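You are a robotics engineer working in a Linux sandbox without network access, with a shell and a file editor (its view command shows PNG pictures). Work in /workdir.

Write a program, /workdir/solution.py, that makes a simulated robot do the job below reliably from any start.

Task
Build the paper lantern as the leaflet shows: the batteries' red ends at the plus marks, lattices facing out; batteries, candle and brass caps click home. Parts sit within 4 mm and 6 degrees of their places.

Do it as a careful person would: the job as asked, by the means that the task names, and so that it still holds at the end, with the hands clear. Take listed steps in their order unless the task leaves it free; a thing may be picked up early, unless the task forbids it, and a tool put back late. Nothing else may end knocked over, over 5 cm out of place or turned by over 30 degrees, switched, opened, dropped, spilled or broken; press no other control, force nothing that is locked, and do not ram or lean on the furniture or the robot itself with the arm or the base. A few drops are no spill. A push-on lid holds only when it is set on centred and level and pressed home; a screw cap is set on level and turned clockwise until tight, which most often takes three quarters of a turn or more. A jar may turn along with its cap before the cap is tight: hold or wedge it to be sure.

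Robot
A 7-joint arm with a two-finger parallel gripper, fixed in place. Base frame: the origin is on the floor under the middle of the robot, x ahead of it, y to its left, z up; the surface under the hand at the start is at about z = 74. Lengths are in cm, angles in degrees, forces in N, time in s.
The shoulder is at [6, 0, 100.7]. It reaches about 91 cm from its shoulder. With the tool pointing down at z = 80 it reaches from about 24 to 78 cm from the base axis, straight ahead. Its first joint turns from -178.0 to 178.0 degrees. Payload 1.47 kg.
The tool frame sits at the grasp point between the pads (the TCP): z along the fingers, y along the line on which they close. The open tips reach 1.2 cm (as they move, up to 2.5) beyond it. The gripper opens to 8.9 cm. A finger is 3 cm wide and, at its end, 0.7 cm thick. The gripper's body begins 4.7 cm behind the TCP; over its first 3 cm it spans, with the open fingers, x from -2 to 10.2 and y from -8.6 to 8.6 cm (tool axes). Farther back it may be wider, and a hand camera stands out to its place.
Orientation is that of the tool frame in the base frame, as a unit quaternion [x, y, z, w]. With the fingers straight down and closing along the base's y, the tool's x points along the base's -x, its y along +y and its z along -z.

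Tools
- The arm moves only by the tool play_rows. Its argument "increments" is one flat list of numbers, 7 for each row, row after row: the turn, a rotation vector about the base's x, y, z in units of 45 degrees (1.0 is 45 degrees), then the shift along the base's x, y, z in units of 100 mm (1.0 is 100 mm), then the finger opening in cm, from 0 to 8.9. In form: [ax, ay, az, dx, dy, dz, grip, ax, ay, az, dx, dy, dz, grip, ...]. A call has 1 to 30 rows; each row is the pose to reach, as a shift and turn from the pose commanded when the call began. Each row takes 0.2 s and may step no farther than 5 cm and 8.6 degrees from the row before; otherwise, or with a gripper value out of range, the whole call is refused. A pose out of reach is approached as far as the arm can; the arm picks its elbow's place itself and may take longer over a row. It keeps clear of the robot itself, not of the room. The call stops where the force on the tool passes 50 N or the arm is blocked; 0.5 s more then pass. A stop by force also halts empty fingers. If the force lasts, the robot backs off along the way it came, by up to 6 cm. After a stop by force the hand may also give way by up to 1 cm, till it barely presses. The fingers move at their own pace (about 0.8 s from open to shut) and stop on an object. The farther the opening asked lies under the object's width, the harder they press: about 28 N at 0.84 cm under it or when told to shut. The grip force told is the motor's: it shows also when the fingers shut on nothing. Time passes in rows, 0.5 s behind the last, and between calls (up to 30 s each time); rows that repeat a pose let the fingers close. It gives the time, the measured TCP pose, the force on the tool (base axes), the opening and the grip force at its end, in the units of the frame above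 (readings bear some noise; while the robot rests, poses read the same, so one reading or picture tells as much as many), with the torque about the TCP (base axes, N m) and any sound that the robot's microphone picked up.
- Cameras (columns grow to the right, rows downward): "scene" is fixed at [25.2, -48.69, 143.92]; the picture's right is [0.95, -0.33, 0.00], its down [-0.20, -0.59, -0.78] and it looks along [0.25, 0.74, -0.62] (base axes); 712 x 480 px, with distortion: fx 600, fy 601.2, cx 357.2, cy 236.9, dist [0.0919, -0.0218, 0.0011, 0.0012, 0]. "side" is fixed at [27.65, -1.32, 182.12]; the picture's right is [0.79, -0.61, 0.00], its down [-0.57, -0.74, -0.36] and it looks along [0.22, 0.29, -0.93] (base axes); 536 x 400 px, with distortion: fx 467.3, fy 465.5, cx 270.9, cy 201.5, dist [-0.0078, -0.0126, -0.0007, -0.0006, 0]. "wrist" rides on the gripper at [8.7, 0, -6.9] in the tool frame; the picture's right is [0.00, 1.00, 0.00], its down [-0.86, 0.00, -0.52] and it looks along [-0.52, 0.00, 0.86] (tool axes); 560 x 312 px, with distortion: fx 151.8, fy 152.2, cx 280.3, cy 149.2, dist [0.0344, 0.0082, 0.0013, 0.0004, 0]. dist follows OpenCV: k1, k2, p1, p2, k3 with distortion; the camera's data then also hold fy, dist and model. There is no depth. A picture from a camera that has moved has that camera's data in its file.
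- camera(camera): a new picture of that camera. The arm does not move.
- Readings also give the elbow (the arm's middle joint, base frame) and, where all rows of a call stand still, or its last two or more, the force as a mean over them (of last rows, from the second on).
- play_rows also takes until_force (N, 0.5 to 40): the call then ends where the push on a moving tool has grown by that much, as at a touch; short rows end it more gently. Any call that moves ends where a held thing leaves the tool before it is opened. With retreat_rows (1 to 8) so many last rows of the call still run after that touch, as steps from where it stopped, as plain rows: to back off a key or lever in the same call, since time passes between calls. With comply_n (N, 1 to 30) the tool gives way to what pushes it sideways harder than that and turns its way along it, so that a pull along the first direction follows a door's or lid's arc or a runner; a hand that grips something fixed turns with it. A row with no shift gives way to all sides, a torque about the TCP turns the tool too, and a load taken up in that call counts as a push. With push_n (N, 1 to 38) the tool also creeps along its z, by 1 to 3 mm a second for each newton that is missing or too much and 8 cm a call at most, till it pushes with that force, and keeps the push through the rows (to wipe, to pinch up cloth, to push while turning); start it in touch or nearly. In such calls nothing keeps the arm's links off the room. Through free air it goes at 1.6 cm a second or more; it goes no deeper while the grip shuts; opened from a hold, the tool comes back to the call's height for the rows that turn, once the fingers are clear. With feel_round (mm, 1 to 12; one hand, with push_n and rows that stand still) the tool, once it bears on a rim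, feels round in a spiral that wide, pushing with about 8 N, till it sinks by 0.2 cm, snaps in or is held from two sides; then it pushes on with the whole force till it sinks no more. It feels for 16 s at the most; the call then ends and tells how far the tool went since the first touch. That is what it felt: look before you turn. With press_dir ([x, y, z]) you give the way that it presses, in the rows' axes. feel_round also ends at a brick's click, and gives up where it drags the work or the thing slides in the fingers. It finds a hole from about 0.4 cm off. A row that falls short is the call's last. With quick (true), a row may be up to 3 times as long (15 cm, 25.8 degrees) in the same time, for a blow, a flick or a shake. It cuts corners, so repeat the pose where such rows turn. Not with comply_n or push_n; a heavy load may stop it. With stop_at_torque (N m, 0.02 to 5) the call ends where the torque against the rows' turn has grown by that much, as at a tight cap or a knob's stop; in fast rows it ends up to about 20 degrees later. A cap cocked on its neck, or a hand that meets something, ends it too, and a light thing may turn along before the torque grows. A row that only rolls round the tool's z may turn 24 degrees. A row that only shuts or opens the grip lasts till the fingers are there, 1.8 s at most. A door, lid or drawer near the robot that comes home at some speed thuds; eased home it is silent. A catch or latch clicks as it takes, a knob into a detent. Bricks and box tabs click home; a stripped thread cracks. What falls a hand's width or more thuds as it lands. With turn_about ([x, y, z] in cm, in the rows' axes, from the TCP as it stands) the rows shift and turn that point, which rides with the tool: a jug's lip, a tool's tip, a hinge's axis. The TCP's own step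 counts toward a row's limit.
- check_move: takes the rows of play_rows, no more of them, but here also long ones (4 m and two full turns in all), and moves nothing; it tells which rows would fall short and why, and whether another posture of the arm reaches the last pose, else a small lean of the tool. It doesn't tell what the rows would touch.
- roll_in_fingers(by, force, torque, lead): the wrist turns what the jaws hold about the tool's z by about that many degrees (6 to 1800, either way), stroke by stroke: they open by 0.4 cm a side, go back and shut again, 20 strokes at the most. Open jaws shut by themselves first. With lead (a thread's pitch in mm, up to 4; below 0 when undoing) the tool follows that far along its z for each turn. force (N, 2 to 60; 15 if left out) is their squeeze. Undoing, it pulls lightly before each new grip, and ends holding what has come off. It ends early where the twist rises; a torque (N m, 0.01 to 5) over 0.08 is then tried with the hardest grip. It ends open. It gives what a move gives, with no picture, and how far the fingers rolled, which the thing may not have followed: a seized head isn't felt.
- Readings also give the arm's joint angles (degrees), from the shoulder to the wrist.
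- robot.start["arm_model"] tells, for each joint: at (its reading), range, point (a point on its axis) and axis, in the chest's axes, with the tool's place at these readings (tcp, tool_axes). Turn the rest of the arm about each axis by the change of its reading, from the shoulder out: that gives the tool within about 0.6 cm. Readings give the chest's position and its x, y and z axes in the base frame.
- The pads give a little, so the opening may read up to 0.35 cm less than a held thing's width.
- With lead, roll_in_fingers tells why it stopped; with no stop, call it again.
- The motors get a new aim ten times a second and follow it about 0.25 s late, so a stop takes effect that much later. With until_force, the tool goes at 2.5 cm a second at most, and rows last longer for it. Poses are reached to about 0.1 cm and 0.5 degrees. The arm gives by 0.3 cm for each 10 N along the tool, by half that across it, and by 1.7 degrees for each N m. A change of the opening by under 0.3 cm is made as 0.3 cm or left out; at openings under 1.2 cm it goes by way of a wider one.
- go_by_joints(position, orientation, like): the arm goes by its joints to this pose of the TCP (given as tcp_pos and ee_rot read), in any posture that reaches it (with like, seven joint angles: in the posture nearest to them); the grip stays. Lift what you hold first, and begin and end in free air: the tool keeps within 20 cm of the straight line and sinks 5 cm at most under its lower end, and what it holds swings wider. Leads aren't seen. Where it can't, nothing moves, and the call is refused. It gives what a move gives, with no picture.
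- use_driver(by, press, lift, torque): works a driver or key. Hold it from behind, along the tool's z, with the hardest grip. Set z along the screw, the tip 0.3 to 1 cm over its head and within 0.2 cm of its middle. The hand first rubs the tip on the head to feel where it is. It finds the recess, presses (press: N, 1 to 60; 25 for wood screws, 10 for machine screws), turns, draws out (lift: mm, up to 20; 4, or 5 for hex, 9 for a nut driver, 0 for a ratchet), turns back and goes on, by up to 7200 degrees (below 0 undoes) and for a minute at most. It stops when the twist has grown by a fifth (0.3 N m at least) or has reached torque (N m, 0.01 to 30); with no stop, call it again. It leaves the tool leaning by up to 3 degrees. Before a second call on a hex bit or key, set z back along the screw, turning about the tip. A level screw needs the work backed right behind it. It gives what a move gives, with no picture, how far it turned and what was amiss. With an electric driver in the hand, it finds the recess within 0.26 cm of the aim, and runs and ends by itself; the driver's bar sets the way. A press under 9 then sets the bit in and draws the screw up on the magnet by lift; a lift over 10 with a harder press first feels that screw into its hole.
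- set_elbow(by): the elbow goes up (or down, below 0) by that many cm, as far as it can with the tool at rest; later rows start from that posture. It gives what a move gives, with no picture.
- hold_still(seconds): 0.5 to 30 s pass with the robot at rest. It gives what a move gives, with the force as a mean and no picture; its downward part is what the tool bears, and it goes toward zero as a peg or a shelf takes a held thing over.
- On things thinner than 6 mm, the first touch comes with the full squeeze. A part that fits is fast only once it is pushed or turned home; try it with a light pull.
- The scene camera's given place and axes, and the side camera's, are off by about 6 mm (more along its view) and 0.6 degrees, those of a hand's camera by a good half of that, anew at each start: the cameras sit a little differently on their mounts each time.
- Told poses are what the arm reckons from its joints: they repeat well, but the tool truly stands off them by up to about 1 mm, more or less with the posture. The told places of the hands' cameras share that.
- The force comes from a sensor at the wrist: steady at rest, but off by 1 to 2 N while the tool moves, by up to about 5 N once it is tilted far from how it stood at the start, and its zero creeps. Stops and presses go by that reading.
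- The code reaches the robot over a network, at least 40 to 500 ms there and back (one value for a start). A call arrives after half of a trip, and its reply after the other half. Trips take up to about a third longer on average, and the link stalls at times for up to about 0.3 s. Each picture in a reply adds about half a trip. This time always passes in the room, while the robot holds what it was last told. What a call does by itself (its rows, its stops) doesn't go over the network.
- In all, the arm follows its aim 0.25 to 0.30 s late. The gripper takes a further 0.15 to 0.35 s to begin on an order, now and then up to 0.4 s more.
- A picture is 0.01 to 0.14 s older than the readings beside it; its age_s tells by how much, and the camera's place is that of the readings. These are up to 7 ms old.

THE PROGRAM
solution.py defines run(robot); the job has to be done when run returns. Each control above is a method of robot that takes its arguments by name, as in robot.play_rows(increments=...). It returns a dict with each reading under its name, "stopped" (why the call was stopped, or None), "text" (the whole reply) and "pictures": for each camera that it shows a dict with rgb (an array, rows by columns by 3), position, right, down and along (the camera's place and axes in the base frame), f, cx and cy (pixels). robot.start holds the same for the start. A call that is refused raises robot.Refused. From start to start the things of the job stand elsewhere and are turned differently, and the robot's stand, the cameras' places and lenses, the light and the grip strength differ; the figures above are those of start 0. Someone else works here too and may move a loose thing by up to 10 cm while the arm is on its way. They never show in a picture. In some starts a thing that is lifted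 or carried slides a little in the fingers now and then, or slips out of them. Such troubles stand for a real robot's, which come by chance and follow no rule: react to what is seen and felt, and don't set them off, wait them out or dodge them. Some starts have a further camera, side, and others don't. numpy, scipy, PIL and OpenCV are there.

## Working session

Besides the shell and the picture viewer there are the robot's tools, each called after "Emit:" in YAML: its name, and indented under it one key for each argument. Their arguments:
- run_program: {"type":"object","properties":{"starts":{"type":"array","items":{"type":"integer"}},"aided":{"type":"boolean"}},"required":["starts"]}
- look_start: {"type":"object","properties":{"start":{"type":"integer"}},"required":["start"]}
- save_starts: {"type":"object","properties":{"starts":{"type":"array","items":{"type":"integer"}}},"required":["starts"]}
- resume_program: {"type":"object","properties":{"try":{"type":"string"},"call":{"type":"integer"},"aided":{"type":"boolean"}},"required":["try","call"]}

Start 0 reads:
time: 0.0
tcp_pos: [15.51, 45.12, 107.28]
ee_rot: [0.0, 1.0, 0.0, 0.0]
ft_force: [0.0, 0.0, 0.0]
ft_torque: [0.0, 0.0, 0.0]
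grip_width: 8.88
finger_force: 0.0
joint angles: [77.5, -3.5, 0.5, 103.5, 0.1, 80.0, -102.0]
elbow: [6.7, 3.38, 130.29]
chest position: [-0.01, 0.0, 100.71]
chest axes: [[1.0, 0.0004, 0.0], [-0.0004, 1.0, 0.0], [0.0, 0.0, 1.0]]
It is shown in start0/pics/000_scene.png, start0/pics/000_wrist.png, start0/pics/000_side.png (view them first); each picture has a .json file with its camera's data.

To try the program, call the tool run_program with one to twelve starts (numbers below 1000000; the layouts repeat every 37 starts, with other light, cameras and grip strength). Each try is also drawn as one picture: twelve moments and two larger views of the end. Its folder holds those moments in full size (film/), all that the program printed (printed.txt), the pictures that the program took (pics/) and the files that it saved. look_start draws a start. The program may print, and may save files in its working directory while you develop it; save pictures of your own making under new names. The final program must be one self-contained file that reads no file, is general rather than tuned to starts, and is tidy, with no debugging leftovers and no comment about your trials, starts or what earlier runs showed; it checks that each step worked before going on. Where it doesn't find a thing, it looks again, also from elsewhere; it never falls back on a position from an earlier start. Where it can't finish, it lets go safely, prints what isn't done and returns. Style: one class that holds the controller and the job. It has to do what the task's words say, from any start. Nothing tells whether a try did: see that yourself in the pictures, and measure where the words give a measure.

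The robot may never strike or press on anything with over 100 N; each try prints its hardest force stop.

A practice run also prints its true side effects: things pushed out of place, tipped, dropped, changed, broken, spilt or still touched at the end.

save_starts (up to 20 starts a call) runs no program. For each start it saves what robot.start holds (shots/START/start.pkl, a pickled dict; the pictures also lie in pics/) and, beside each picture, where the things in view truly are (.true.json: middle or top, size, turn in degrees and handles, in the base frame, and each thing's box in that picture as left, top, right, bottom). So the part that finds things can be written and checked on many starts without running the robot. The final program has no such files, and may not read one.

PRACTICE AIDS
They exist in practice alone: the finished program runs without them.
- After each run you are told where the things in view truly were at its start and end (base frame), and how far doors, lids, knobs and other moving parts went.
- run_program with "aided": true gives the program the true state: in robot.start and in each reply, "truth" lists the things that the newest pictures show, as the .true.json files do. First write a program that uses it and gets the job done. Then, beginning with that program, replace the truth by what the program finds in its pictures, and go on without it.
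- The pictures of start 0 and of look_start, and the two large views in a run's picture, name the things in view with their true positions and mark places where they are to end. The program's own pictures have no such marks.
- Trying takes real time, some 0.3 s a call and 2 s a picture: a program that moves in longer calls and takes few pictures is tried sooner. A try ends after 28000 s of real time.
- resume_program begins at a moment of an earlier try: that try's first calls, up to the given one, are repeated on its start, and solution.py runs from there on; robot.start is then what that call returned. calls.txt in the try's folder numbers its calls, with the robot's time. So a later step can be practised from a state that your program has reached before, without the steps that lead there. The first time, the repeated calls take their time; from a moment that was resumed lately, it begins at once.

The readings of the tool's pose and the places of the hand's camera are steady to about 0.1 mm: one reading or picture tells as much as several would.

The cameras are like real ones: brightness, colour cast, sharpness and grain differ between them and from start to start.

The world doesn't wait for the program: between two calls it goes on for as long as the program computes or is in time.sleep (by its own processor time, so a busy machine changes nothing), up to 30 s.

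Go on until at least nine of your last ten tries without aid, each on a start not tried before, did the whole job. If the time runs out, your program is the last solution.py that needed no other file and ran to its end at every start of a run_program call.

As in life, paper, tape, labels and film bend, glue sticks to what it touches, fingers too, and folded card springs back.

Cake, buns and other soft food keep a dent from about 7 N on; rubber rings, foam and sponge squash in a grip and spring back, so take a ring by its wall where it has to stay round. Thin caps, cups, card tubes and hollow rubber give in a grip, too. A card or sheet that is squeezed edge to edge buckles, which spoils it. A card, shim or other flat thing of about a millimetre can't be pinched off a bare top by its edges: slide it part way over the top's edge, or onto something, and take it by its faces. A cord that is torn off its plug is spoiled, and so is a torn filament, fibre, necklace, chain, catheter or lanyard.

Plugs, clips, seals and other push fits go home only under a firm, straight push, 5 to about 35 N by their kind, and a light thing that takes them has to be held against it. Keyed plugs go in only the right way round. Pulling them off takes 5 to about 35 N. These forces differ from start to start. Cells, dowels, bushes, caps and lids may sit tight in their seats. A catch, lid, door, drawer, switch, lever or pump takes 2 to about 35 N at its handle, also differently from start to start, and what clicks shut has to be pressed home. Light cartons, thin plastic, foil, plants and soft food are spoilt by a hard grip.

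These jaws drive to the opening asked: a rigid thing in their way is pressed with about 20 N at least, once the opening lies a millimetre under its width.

```bash
cd /workdir; ls -laR . | head -50; cat start0/pics/*.json; nproc; free -g; python3 -c "import cv2,scipy,numpy,sys;print(cv2.__version__,scipy.__version__,numpy.__version__,sys.version)"
```

```text
.:
total 16
drwxr-xr-x  4 agent agent 4096 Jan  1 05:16 .
drwxr-xr-x 22 root  root  4096 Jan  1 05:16 ..
drwxr-xr-x  2 agent agent 4096 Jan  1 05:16 pics
drwxr-xr-x  3 agent agent 4096 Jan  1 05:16 start0

./pics:
total 8
drwxr-xr-x 2 agent agent 4096 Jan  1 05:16 .
drwxr-xr-x 4 agent agent 4096 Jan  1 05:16 ..

./start0:
total 12
drwxr-xr-x 3 agent agent 4096 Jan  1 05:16 .
drwxr-xr-x 4 agent agent 4096 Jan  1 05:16 ..
drwxr-xr-x 2 agent agent 4096 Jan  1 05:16 pics

./start0/pics:
total 1092
drwxr-xr-x 2 agent agent   4096 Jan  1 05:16 .
drwxr-xr-x 3 agent agent   4096 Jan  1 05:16 ..
-rw-r--r-- 1 agent agent    274 Jan  1  1970 000_scene.json
-rw-r--r-- 1 agent agent 528417 Jan  1  1970 000_scene.png
-rw-r--r-- 1 agent agent    275 Jan  1  1970 000_side.json
-rw-r--r-- 1 agent agent 318729 Jan  1  1970 000_side.png
-rw-r--r-- 1 agent agent    269 Jan  1  1970 000_wrist.json
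-rw-r--r-- 1 agent agent 244486 Jan  1  1970 000_wrist.png
{"position": [25.2, -48.69, 143.92], "right": [0.9453, -0.3262, 0.0], "down": [-0.2035, -0.5897, -0.7816], "along": [0.2549, 0.7388, -0.6238], "f": 600.0, "cx": 357.2, "cy": 236.9, "fy": 601.2, "dist": [0.0919, -0.0218, 0.0011, 0.0012, 0], "model": "radial", "age_s": 0.076}{"position": [27.65, -1.32, 182.12], "right": [0.791, -0.6118, 0.0], "down": [-0.5701, -0.737, -0.3632], "along": [0.2222, 0.2873, -0.9317], "f": 467.3, "cx": 270.9, "cy": 201.5, "fy": 465.5, "dist": [-0.0078, -0.0126, -0.0007, -0.0006, 0], "model": "radial", "age_s": 0.083}{"position": [6.89, 45.13, 114.24], "right": [-0.0018, 1.0, -0.0015], "down": [0.856, 0.0024, 0.5169], "along": [0.5169, -0.0004, -0.856], "f": 151.8, "cx": 280.3, "cy": 149.2, "fy": 152.2, "dist": [0.0344, 0.0082, 0.0013, 0.0004, 0], "model": "radial", "age_s": 0.053}2
               total        used        free      shared  buff/cache   available
Mem:               3           0           3           0           0           3
Swap:              0           0           0
4.12.0 1.16.1 2.3.5 3.13.15 (main, Aug  5 2026, 12:25:43) [GCC 15.3.0]
```

View /workdir/start0/pics/000_scene.png

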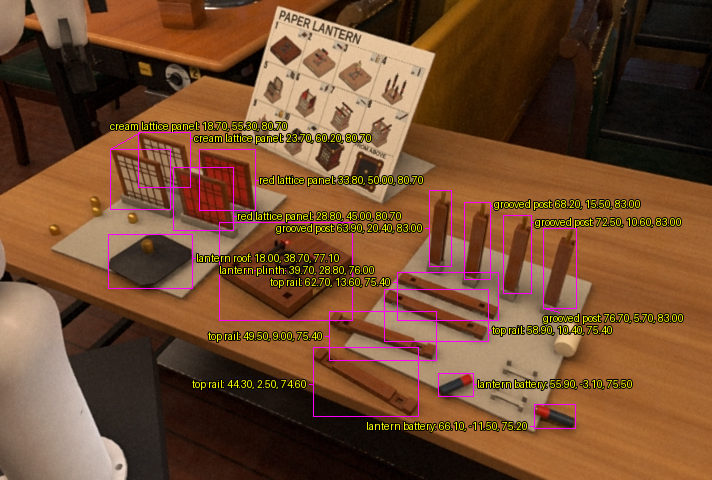

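View /workdir/start0/pics/000_wrist.png

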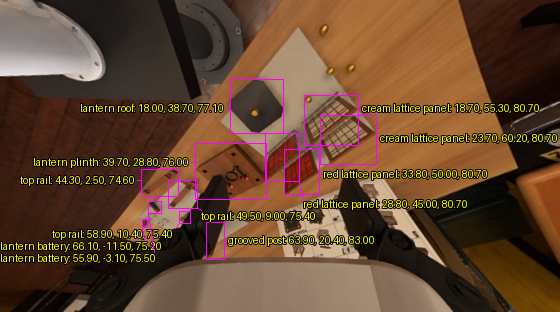

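View /workdir/start0/pics/000_side.png

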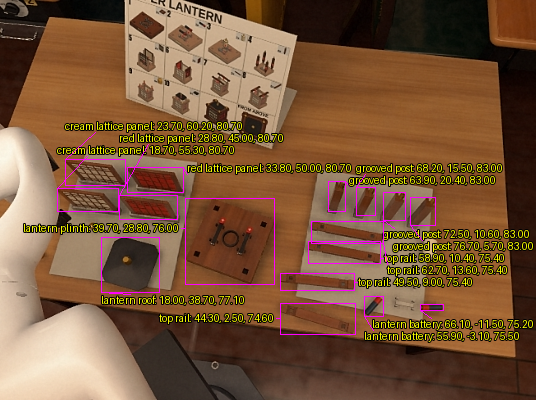

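Emit:
save_starts:
  starts: [0,1,2,3,4,5,6,7,8,9,10,11,12,13,14,15,16,17,18,19]

```text
shots/0: start.pkl, pics/000_scene.true.json, pics/000_wrist.true.json, pics/000_side.true.json
shots/1: start.pkl, pics/000_scene.true.json, pics/000_wrist.true.json, pics/000_side.true.json
shots/2: start.pkl, pics/000_scene.true.json, pics/000_wrist.true.json, pics/000_side.true.json
shots/3: start.pkl, pics/000_scene.true.json, pics/000_wrist.true.json, pics/000_side.true.json
shots/4: start.pkl, pics/000_scene.true.json, pics/000_wrist.true.json, pics/000_side.true.json
shots/5: start.pkl, pics/000_scene.true.json, pics/000_wrist.true.json, pics/000_side.true.json
shots/6: start.pkl, pics/000_scene.true.json, pics/000_wrist.true.json, pics/000_side.true.json
shots/7: start.pkl, pics/000_scene.true.json, pics/000_wrist.true.json, pics/000_side.true.json
shots/8: start.pkl, pics/000_scene.true.json, pics/000_wrist.true.json, pics/000_side.true.json
shots/9: start.pkl, pics/000_scene.true.json, pics/000_wrist.true.json, pics/000_side.true.json
shots/10: start.pkl, pics/000_scene.true.json, pics/000_wrist.true.json, pics/000_side.true.json
shots/11: start.pkl, pics/000_scene.true.json, pics/000_wrist.true.json, pics/000_side.true.json
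shots/12: start.pkl, pics/000_scene.true.json, pics/000_wrist.true.json, pics/000_side.true.json
shots/13: start.pkl, pics/000_scene.true.json, pics/000_wrist.true.json, pics/000_side.true.json
shots/14: start.pkl, pics/000_scene.true.json, pics/000_wrist.true.json, pics/000_side.true.json
shots/15: start.pkl, pics/000_scene.true.json, pics/000_wrist.true.json, pics/000_side.true.json
shots/16: start.pkl, pics/000_scene.true.json, pics/000_wrist.true.json, pics/000_side.true.json
shots/17: start.pkl, pics/000_scene.true.json, pics/000_wrist.true.json, pics/000_side.true.json
shots/18: start.pkl, pics/000_scene.true.json, pics/000_wrist.true.json, pics/000_side.true.json
shots/19: start.pkl, pics/000_scene.true.json, pics/000_wrist.true.json, pics/000_side.true.json
```

```bash
cd /workdir; ls -R shots/0; for f in shots/0/pics/*.true.json; do echo $f; cat $f; echo; done; python3 -c "
import pickle
d=pickle.load(open('shots/0/start.pkl','rb'))
for k,v in d.items():
    if k=='pictures':
        for c,p in v.items(): print(c,{a:(b if a!='rgb' else b.shape) for a,b in p.items()})
    else: print(k,v)
"
```

```text
shots/0:
pics
start.pkl

shots/0/pics:
000_scene.json
000_scene.png
000_scene.true.json
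000_side.json
000_side.png
000_side.true.json
000_wrist.json
000_wrist.png
000_wrist.true.json
shots/0/pics/000_scene.true.json
{"time_s": 0.0, "things": [{"name": "lantern plinth", "centre": [39.7, 28.8, 76.0], "size": [16.0, 16.0, 3.9], "yaw": 32.0, "tilt": 0, "foot_top_z": [74.0, 77.9], "box": [219, 222, 352, 320]}, {"name": "grooved post", "centre": [63.9, 20.4, 83.0], "size": [2.0, 2.0, 16.3], "yaw": -49.0, "tilt": 0, "foot_top_z": [74.9, 91.2], "box": [429, 190, 451, 266]}, {"name": "grooved post", "centre": [68.2, 15.5, 83.0], "size": [2.0, 2.0, 16.3], "yaw": -49.0, "tilt": 0, "foot_top_z": [74.9, 91.2], "box": [464, 202, 490, 279]}, {"name": "grooved post", "centre": [72.5, 10.6, 83.0], "size": [2.0, 2.0, 16.3], "yaw": -49.0, "tilt": 0, "foot_top_z": [74.9, 91.2], "box": [503, 215, 531, 293]}, {"name": "grooved post", "centre": [76.7, 5.7, 83.0], "size": [2.0, 2.0, 16.3], "yaw": -49.0, "tilt": 0, "foot_top_z": [74.9, 91.2], "box": [543, 228, 576, 308]}, {"name": "cream lattice panel", "centre": [18.7, 55.3, 80.7], "size": [10.9, 0.6, 11.8], "yaw": -45.0, "tilt": 0, "foot_top_z": [74.8, 86.6], "box": [110, 149, 170, 209]}, {"name": "red lattice panel", "centre": [28.8, 45.0, 80.7], "size": [10.9, 0.6, 11.8], "yaw": -45.0, "tilt": 0, "foot_top_z": [74.8, 86.6], "box": [173, 167, 233, 230]}, {"name": "cream lattice panel", "centre": [23.7, 60.2, 80.7], "size": [10.9, 0.6, 11.8], "yaw": -45.0, "tilt": 0, "foot_top_z": [74.8, 86.6], "box": [138, 132, 190, 187]}, {"name": "red lattice panel", "centre": [33.8, 50.0, 80.7], "size": [10.9, 0.6, 11.8], "yaw": -45.0, "tilt": 0, "foot_top_z": [74.8, 86.6], "box": [199, 149, 255, 210]}, {"name": "top rail", "centre": [44.3, 2.5, 74.6], "size": [16.8, 2.0, 1.2], "yaw": -55.0, "tilt": 0, "foot_top_z": [74.0, 75.2], "box": [313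, 347, 418, 416]}, {"name": "top rail", "centre": [49.5, 9.0, 75.4], "size": [16.8, 2.0, 1.2], "yaw": 136.0, "tilt": 0, "foot_top_z": [74.8, 76.0], "box": [329, 311, 436, 360]}, {"name": "top rail", "centre": [58.9, 10.4, 75.4], "size": [16.8, 2.0, 1.2], "yaw": -49.0, "tilt": 180, "foot_top_z": [74.8, 76.0], "box": [384, 289, 488, 341]}, {"name": "top rail", "centre": [62.7, 13.6, 75.4], "size": [16.8, 2.0, 1.2], "yaw": -49.0, "tilt": 180, "foot_top_z": [74.8, 76.0], "box": [397, 272, 498, 320]}, {"name": "lantern roof", "centre": [18.0, 38.7, 77.1], "size": [11.2, 11.2, 4.6], "yaw": 127.0, "tilt": 0, "foot_top_z": [74.8, 79.4], "box": [108, 234, 192, 288]}, {"name": "lantern battery", "centre": [66.1, -11.5, 75.2], "size": [5.0, 1.4, 1.4], "yaw": 144.0, "tilt": 12, "foot_top_z": [74.0, 76.4], "box": [534, 404, 575, 428]}, {"name": "lantern battery", "centre": [55.9, -3.1, 75.5], "size": [5.0, 1.4, 1.4], "yaw": 8.0, "tilt": 0, "foot_top_z": [74.8, 76.2], "box": [438, 373, 473, 396]}]}
shots/0/pics/000_side.true.json
{"time_s": 0.0, "things": [{"name": "lantern plinth", "centre": [39.7, 28.8, 76.0], "size": [16.0, 16.0, 3.9], "yaw": 32.0, "tilt": 0, "foot_top_z": [74.0, 77.9], "box": [185, 198, 274, 284]}, {"name": "grooved post", "centre": [63.9, 20.4, 83.0], "size": [2.0, 2.0, 16.3], "yaw": -49.0, "tilt": 0, "foot_top_z": [74.9, 91.2], "box": [328, 181, 345, 211]}, {"name": "grooved post", "centre": [68.2, 15.5, 83.0], "size": [2.0, 2.0, 16.3], "yaw": -49.0, "tilt": 0, "foot_top_z": [74.9, 91.2], "box": [356, 187, 375, 215]}, {"name": "grooved post", "centre": [72.5, 10.6, 83.0], "size": [2.0, 2.0, 16.3], "yaw": -49.0, "tilt": 0, "foot_top_z": [74.9, 91.2], "box": [383, 192, 405, 220]}, {"name": "grooved post", "centre": [76.7, 5.7, 83.0], "size": [2.0, 2.0, 16.3], "yaw":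 -49.0, "tilt": 0, "foot_top_z": [74.9, 91.2], "box": [410, 197, 435, 225]}, {"name": "cream lattice panel", "centre": [18.7, 55.3, 80.7], "size": [10.9, 0.6, 11.8], "yaw": -45.0, "tilt": 0, "foot_top_z": [74.8, 86.6], "box": [57, 188, 118, 211]}, {"name": "red lattice panel", "centre": [28.8, 45.0, 80.7], "size": [10.9, 0.6, 11.8], "yaw": -45.0, "tilt": 0, "foot_top_z": [74.8, 86.6], "box": [119, 195, 177, 219]}, {"name": "cream lattice panel", "centre": [23.7, 60.2, 80.7], "size": [10.9, 0.6, 11.8], "yaw": -45.0, "tilt": 0, "foot_top_z": [74.8, 86.6], "box": [65, 159, 125, 185]}, {"name": "red lattice panel", "centre": [33.8, 50.0, 80.7], "size": [10.9, 0.6, 11.8], "yaw": -45.0, "tilt": 0, "foot_top_z": [74.8, 86.6], "box": [127, 167, 183, 192]}, {"name": "top rail", "centre": [44.3, 2.5, 74.6], "size": [16.8, 2.0, 1.2], "yaw": -55.0, "tilt": 0, "foot_top_z": [74.0, 75.2], "box": [280, 303, 355, 334]}, {"name": "top rail", "centre": [49.5, 9.0, 75.4], "size": [16.8, 2.0, 1.2], "yaw": 136.0, "tilt": 0, "foot_top_z": [74.8, 76.0], "box": [280, 273, 354, 290]}, {"name": "top rail", "centre": [58.9, 10.4, 75.4], "size": [16.8, 2.0, 1.2], "yaw": -49.0, "tilt": 180, "foot_top_z": [74.8, 76.0], "box": [308, 241, 380, 263]}, {"name": "top rail", "centre": [62.7, 13.6, 75.4], "size": [16.8, 2.0, 1.2], "yaw": -49.0, "tilt": 180, "foot_top_z": [74.8, 76.0], "box": [311, 221, 383, 243]}, {"name": "lantern roof", "centre": [18.0, 38.7, 77.1], "size": [11.2, 11.2, 4.6], "yaw": 127.0, "tilt": 0, "foot_top_z": [74.8, 79.4], "box": [101, 237, 159, 292]}, {"name": "lantern battery", "centre": [66.1, -11.5, 75.2], "size": [5.0, 1.4, 1.4], "yaw": 144.0, "tilt": 12, "foot_top_z": [74.0, 76.4], "box": [420, 304, 443, 310]}, {"name": "lantern battery", "centre": [55.9, -3.1, 75.5], "size": [5.0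, 1.4, 1.4], "yaw": 8.0, "tilt": 0, "foot_top_z": [74.8, 76.2], "box": [364, 296, 383, 316]}]}
shots/0/pics/000_wrist.true.json
{"time_s": 0.0, "things": [{"name": "lantern plinth", "centre": [39.7, 28.8, 76.0], "size": [16.0, 16.0, 3.9], "yaw": 32.0, "tilt": 0, "foot_top_z": [74.0, 77.9], "box": [195, 143, 266, 199]}, {"name": "grooved post", "centre": [63.9, 20.4, 83.0], "size": [2.0, 2.0, 16.3], "yaw": -49.0, "tilt": 0, "foot_top_z": [74.9, 91.2], "box": [206, 222, 224, 259]}, {"name": "grooved post", "centre": [68.2, 15.5, 83.0], "size": [2.0, 2.0, 16.3], "yaw": -49.0, "tilt": 0, "foot_top_z": [74.9, 91.2]}, {"name": "grooved post", "centre": [72.5, 10.6, 83.0], "size": [2.0, 2.0, 16.3], "yaw": -49.0, "tilt": 0, "foot_top_z": [74.9, 91.2]}, {"name": "grooved post", "centre": [76.7, 5.7, 83.0], "size": [2.0, 2.0, 16.3], "yaw": -49.0, "tilt": 0, "foot_top_z": [74.9, 91.2]}, {"name": "cream lattice panel", "centre": [18.7, 55.3, 80.7], "size": [10.9, 0.6, 11.8], "yaw": -45.0, "tilt": 0, "foot_top_z": [74.8, 86.6], "box": [304, 95, 358, 145]}, {"name": "red lattice panel", "centre": [28.8, 45.0, 80.7], "size": [10.9, 0.6, 11.8], "yaw": -45.0, "tilt": 0, "foot_top_z": [74.8, 86.6], "box": [265, 133, 299, 181]}, {"name": "cream lattice panel", "centre": [23.7, 60.2, 80.7], "size": [10.9, 0.6, 11.8], "yaw": -45.0, "tilt": 0, "foot_top_z": [74.8, 86.6], "box": [320, 115, 376, 164]}, {"name": "red lattice panel", "centre": [33.8, 50.0, 80.7], "size": [10.9, 0.6, 11.8], "yaw": -45.0, "tilt": 0, "foot_top_z": [74.8, 86.6], "box": [284, 149, 319, 194]}, {"name": "top rail", "centre": [44.3, 2.5, 74.6], "size": [16.8, 2.0, 1.2], "yaw": -55.0, "tilt": 0, "foot_top_z": [74.0, 75.2], "box": [141, 169, 178, 196]}, {"name": "top rail", "centre": [49.5, 9.0, 75.4], "size": [16.8, 2.0,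 1.2], "yaw": 136.0, "tilt": 0, "foot_top_z": [74.8, 76.0], "box": [168, 180, 197, 208]}, {"name": "top rail", "centre": [58.9, 10.4, 75.4], "size": [16.8, 2.0, 1.2], "yaw": -49.0, "tilt": 180, "foot_top_z": [74.8, 76.0], "box": [179, 211, 190, 223]}, {"name": "top rail", "centre": [62.7, 13.6, 75.4], "size": [16.8, 2.0, 1.2], "yaw": -49.0, "tilt": 180, "foot_top_z": [74.8, 76.0]}, {"name": "lantern roof", "centre": [18.0, 38.7, 77.1], "size": [11.2, 11.2, 4.6], "yaw": 127.0, "tilt": 0, "foot_top_z": [74.8, 79.4], "box": [230, 79, 283, 133]}, {"name": "lantern battery", "centre": [66.1, -11.5, 75.2], "size": [5.0, 1.4, 1.4], "yaw": 144.0, "tilt": 12, "foot_top_z": [74.0, 76.4], "box": [142, 219, 147, 227]}, {"name": "lantern battery", "centre": [55.9, -3.1, 75.5], "size": [5.0, 1.4, 1.4], "yaw": 8.0, "tilt": 0, "foot_top_z": [74.8, 76.2], "box": [148, 201, 161, 213]}]}
stopped None
text time: 0.0
tcp_pos: [15.51, 45.12, 107.28]
ee_rot: [0.0, 1.0, 0.0, 0.0]
ft_force: [0.0, 0.0, 0.0]
ft_torque: [0.0, 0.0, 0.0]
grip_width: 8.88
finger_force: 0.0
joint angles: [77.5, -3.5, 0.5, 103.5, 0.1, 80.0, -102.0]
elbow: [6.7, 3.38, 130.29]
chest position: [-0.01, 0.0, 100.71]
chest axes: [[1.0, 0.0004, 0.0], [-0.0004, 1.0, 0.0], [0.0, 0.0, 1.0]]
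time 0.0
tcp_pos [15.51, 45.12, 107.28]
ee_rot [0.0, 1.0, 0.0, 0.0]
ft_force [0.0, 0.0, 0.0]
ft_torque [0.0, 0.0, 0.0]
grip_width 8.88
finger_force 0.0
joint angles [77.5, -3.5, 0.5, 103.5, 0.1, 80.0, -102.0]
elbow [6.7, 3.38, 130.29]
chest position [-0.01, 0.0, 100.71]
chest axes [[1.0, 0.0004, 0.0], [-0.0004, 1.0, 0.0], [0.0, 0.0, 1.0]]
scene {'position': array([ 25.2 , -48.69, 143.92]), 'right': array([ 0.9453, -0.3262,  0.    ]), 'down': array([-0.2035, -0.5897, -0.7816]), 'along': array([ 0.2549,  0.7388, -0.6238]), 'f': 600.0, 'cx': 357.2, 'cy': 236.9, 'fy': 601.2, 'dist': array([ 0.0919, -0.0218,  0.0011,  0.0012,  0.    ]), 'model': 'radial', 'age_s': 0.076, 'rgb': (480, 712, 3)}
wrist {'position': array([  6.89,  45.13, 114.24]), 'right': array([-0.0018,  1.    , -0.0015]), 'down': array([0.856 , 0.0024, 0.5169]), 'along': array([ 5.169e-01, -4.000e-04, -8.560e-01]), 'f': 151.8, 'cx': 280.3, 'cy': 149.2, 'fy': 152.2, 'dist': array([0.0344, 0.0082, 0.0013, 0.0004, 0.    ]), 'model': 'radial', 'age_s': 0.053, 'rgb': (312, 560, 3)}
side {'position': array([ 27.65,  -1.32, 182.12]), 'right': array([ 0.791 , -0.6118,  0.    ]), 'down': array([-0.5701, -0.737 , -0.3632]), 'along': array([ 0.2222,  0.2873, -0.9317]), 'f': 467.3, 'cx': 270.9, 'cy': 201.5, 'fy': 465.5, 'dist': array([-0.0078, -0.0126, -0.0007, -0.0006,  0.    ]), 'model': 'radial', 'age_s': 0.083, 'rgb': (400, 536, 3)}
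arm_model {'at': [77.53, -3.52, 0.5, 103.49, 0.06, 80.03, -101.95], 'range': [[-175.0, 175.0], [-116.0, 118.0], [-175.0, 175.0], [-3.0, 181.0], [-175.0, 175.0], [-95.0, 178.0], [-175.0, 175.0]], 'point': [[6.0, 0.0, 0.0], [6.0, 0.0, 0.0], [5.61, -1.76, 29.24], [6.7, 3.37, 29.57], [13.97, 37.68, 31.27], [13.97, 37.68, 31.27], [15.54, 45.12, 21.57]], 'axis': [[0.0, 0.0, 1.0], [-0.9764, 0.2159, 0.0], [-0.0133, -0.0599, 0.9981], [-0.9783, 0.2073, -0.0005], [0.2043, 0.9635, -0.1731], [-0.9782, 0.2075, 0.0004], [-0.0004, 0.0001, -1.0]], 'slides': [False, False, False, False, False, False, False], 'tcp': [15.53, 45.12, 6.59], 'tool_axes': [[-1.0, 0.0004, 0.0004], [0.0004, 1.0, 0.0001], [-0.0004, 0.0001, -1.0]]}
```

```bash
cd /workdir; mkdir -p v; cat > tl.py <<'E'
import cv2,numpy as np,pickle,json,sys
def load(s): return pickle.load(open(f'/workdir/shots/{s}/start.pkl','rb'))
def save(n,rgb): cv2.imwrite(f'/workdir/v/{n}.png',np.ascontiguousarray(rgb[...,::-1]))
def up(a,k): return cv2.resize(a,None,fx=k,fy=k,interpolation=cv2.INTER_CUBIC)
E
python3 -c "
from tl import *
d=load(0)
save('a',up(d['pictures']['scene']['rgb'],2.4))
save('b',up(d['pictures']['scene']['rgb'][0:210,230:450],6))
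ims=[load(s)['pictures']['scene']['rgb'] for s in range(1,7)]
save('c',np.vstack([np.hstack(ims[i:i+2]) for i in (0,2,4)]))
"
```

```text
(no output)
```

View /workdir/v/a.png

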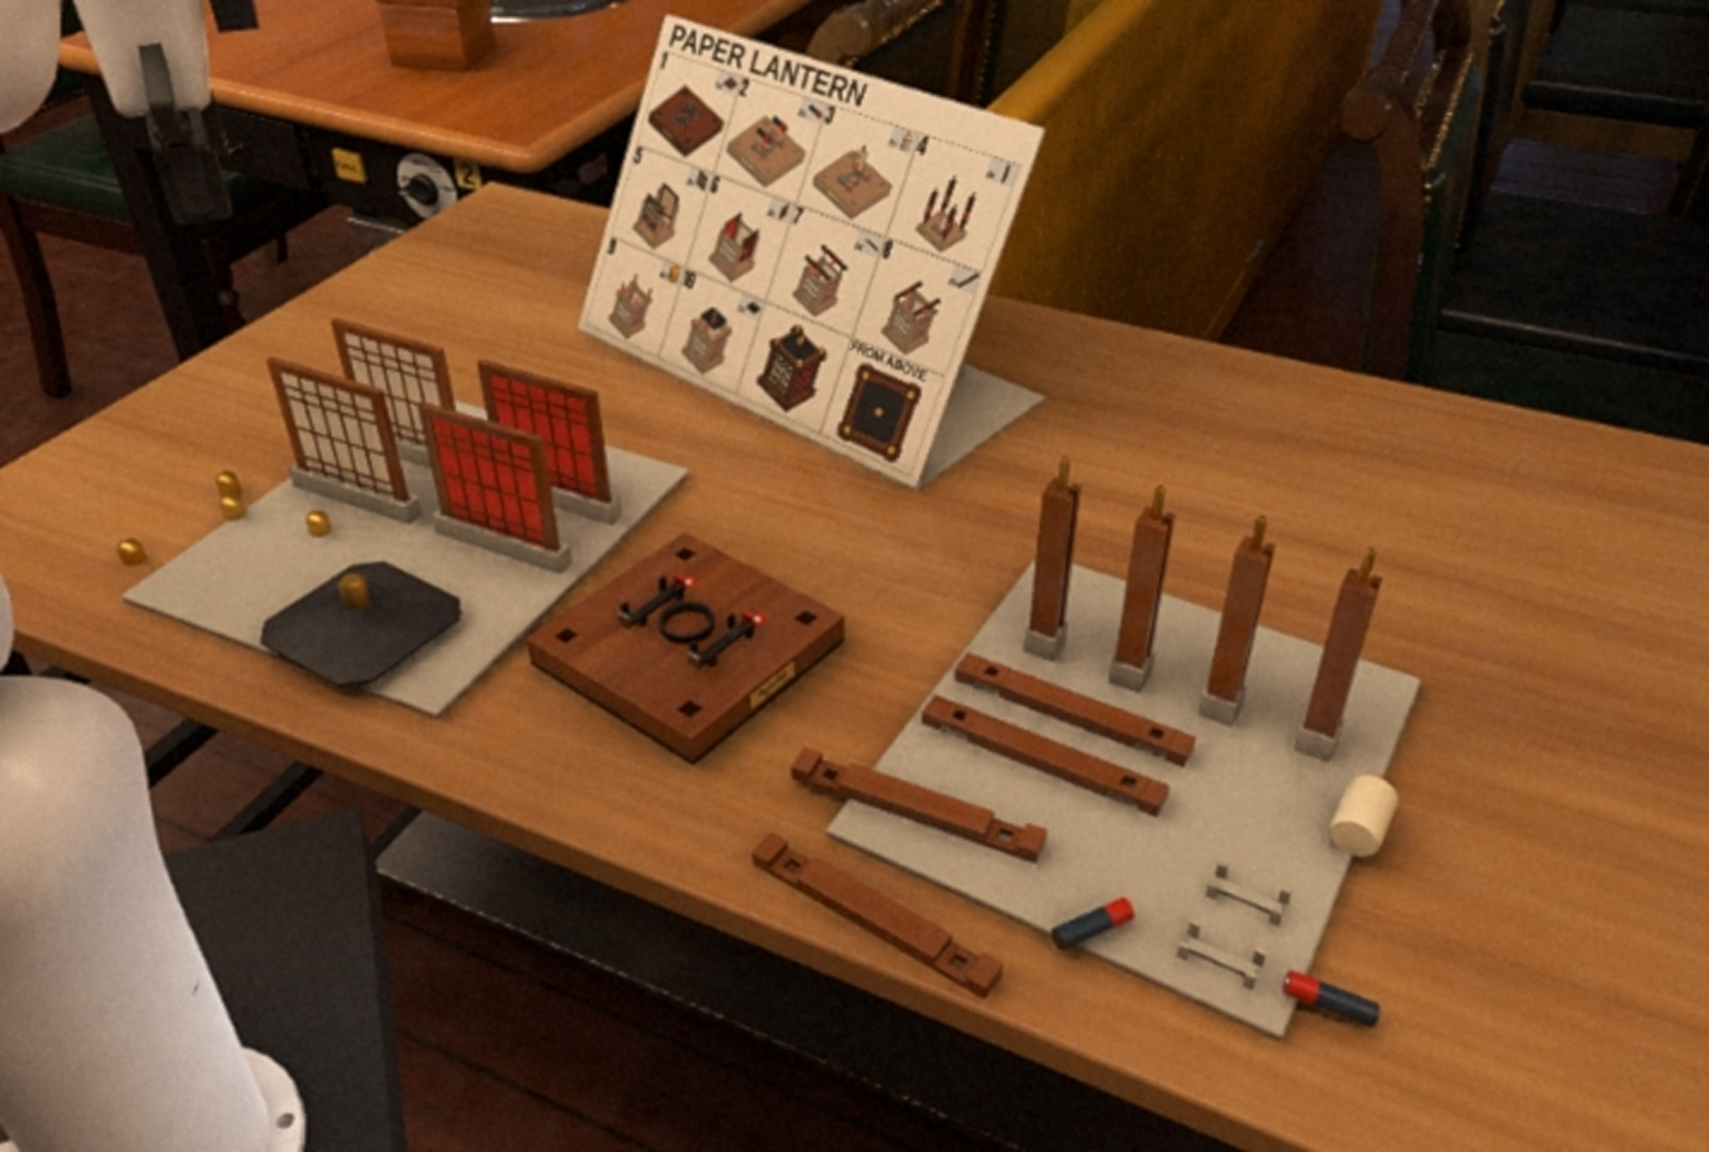

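View /workdir/v/b.png

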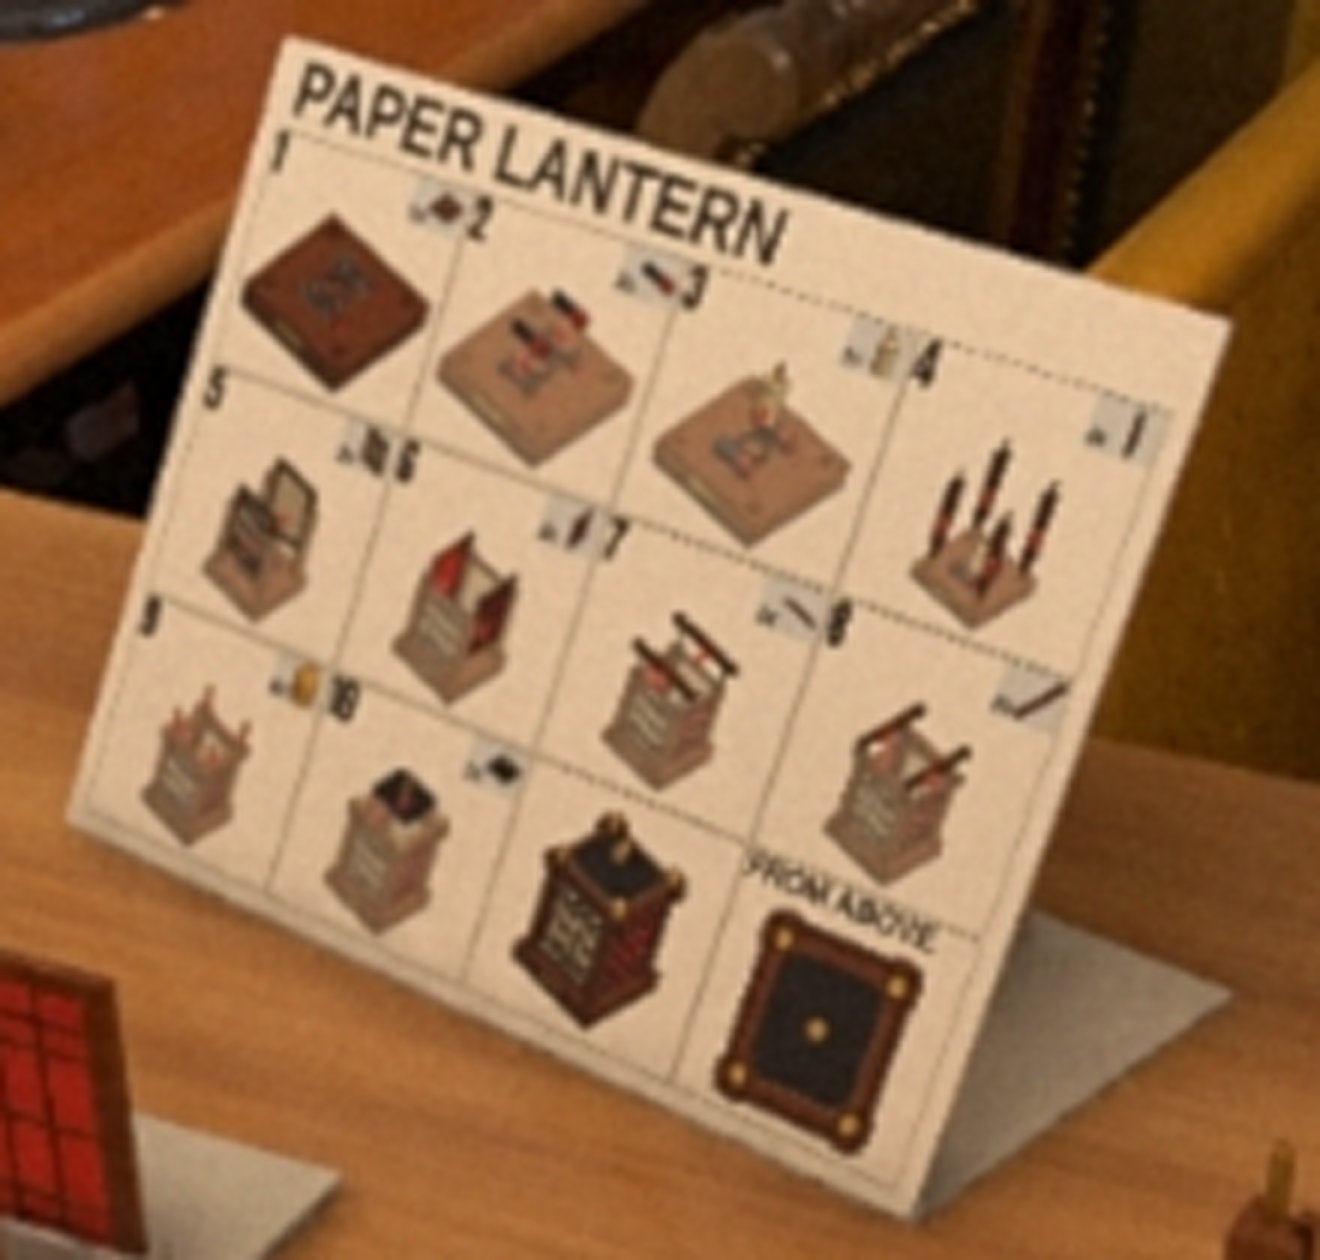

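View /workdir/v/c.png

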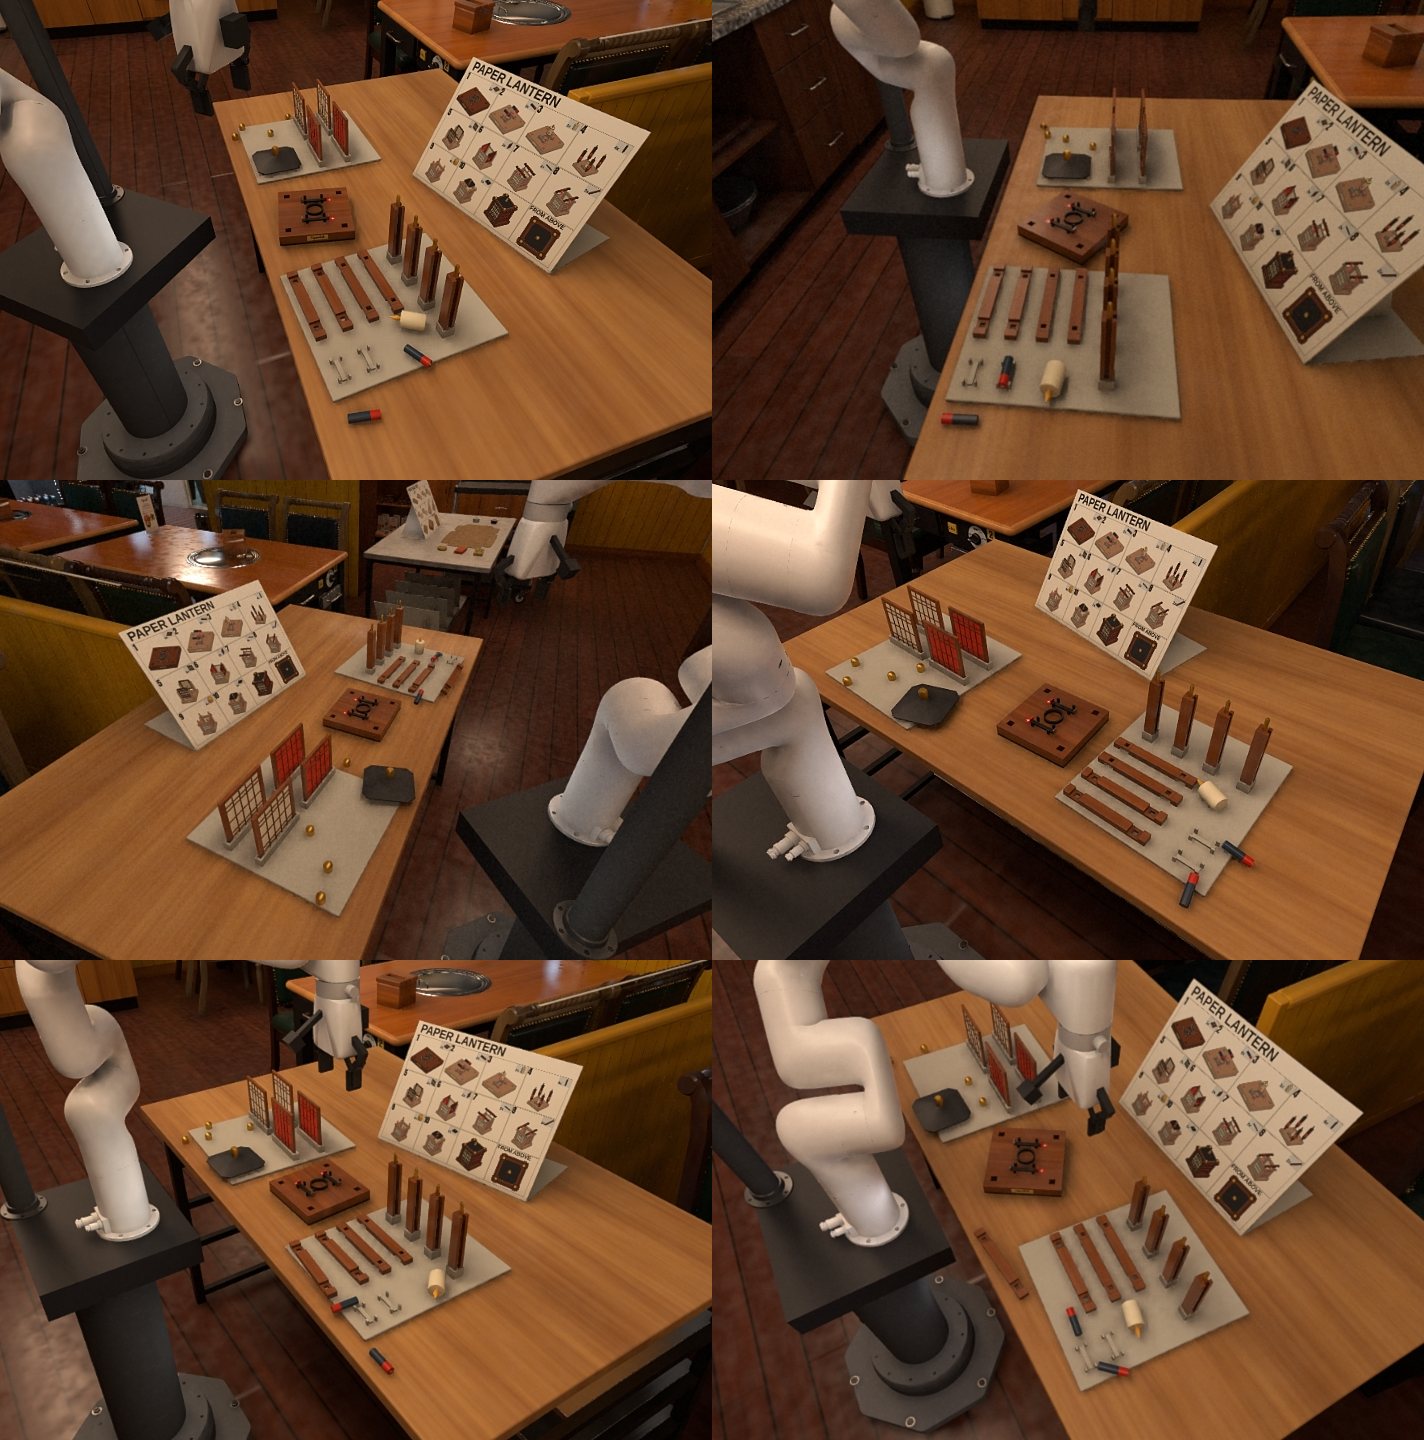

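Emit:
save_starts:
  starts: [20,21,22,23,24,25,26,27,28,29,30,31,32,33,34,35,36,37,38,39]

```text
shots/20: start.pkl, pics/000_scene.true.json, pics/000_wrist.true.json, pics/000_side.true.json
shots/21: start.pkl, pics/000_scene.true.json, pics/000_wrist.true.json, pics/000_side.true.json
shots/22: start.pkl, pics/000_scene.true.json, pics/000_wrist.true.json, pics/000_side.true.json
shots/23: start.pkl, pics/000_scene.true.json, pics/000_wrist.true.json, pics/000_side.true.json
shots/24: start.pkl, pics/000_scene.true.json, pics/000_wrist.true.json, pics/000_side.true.json
shots/25: start.pkl, pics/000_scene.true.json, pics/000_wrist.true.json, pics/000_side.true.json
shots/26: start.pkl, pics/000_scene.true.json, pics/000_wrist.true.json, pics/000_side.true.json
shots/27: start.pkl, pics/000_scene.true.json, pics/000_wrist.true.json, pics/000_side.true.json
shots/28: start.pkl, pics/000_scene.true.json, pics/000_wrist.true.json, pics/000_side.true.json
shots/29: start.pkl, pics/000_scene.true.json, pics/000_wrist.true.json, pics/000_side.true.json
shots/30: start.pkl, pics/000_scene.true.json, pics/000_wrist.true.json, pics/000_side.true.json
shots/31: start.pkl, pics/000_scene.true.json, pics/000_wrist.true.json, pics/000_side.true.json
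shots/32: start.pkl, pics/000_scene.true.json, pics/000_wrist.true.json, pics/000_side.true.json
shots/33: start.pkl, pics/000_scene.true.json, pics/000_wrist.true.json, pics/000_side.true.json
shots/34: start.pkl, pics/000_scene.true.json, pics/000_wrist.true.json, pics/000_side.true.json
shots/35: start.pkl, pics/000_scene.true.json, pics/000_wrist.true.json, pics/000_side.true.json
shots/36: start.pkl, 
shots/37: start.pkl, pics/000_scene.true.json, pics/000_wrist.true.json, pics/000_side.true.json
shots/38: start.pkl, pics/000_scene.true.json, pics/000_wrist.true.json, pics/000_side.true.json
shots/39: start.pkl, pics/000_scene.true.json, pics/000_wrist.true.json, pics/000_side.true.json
```

Emit:
look_start:
  start: 4

```text
time: 0.0
tcp_pos: [36.99, 12.8, 108.66]
ee_rot: [0.001, 1.0, 0.0, -0.001]
ft_force: [0.0, 0.0, 0.0]
ft_torque: [0.0, 0.0, 0.0]
grip_width: 8.87
finger_force: 0.0
joint angles: [68.9, -34.9, -33.0, 122.5, -18.1, 88.0, -138.3]
elbow: [3.89, -13.31, 127.19]
chest position: [0.01, 0.01, 100.7]
chest axes: [[1.0, -0.0002, 0.0], [0.0002, 1.0, 0.0], [0.0, 0.0, 1.0]]
pictures: runs/003_start4/pics/000_scene.png, runs/003_start4/pics/000_wrist.png, runs/003_start4/pics/000_side.png
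```

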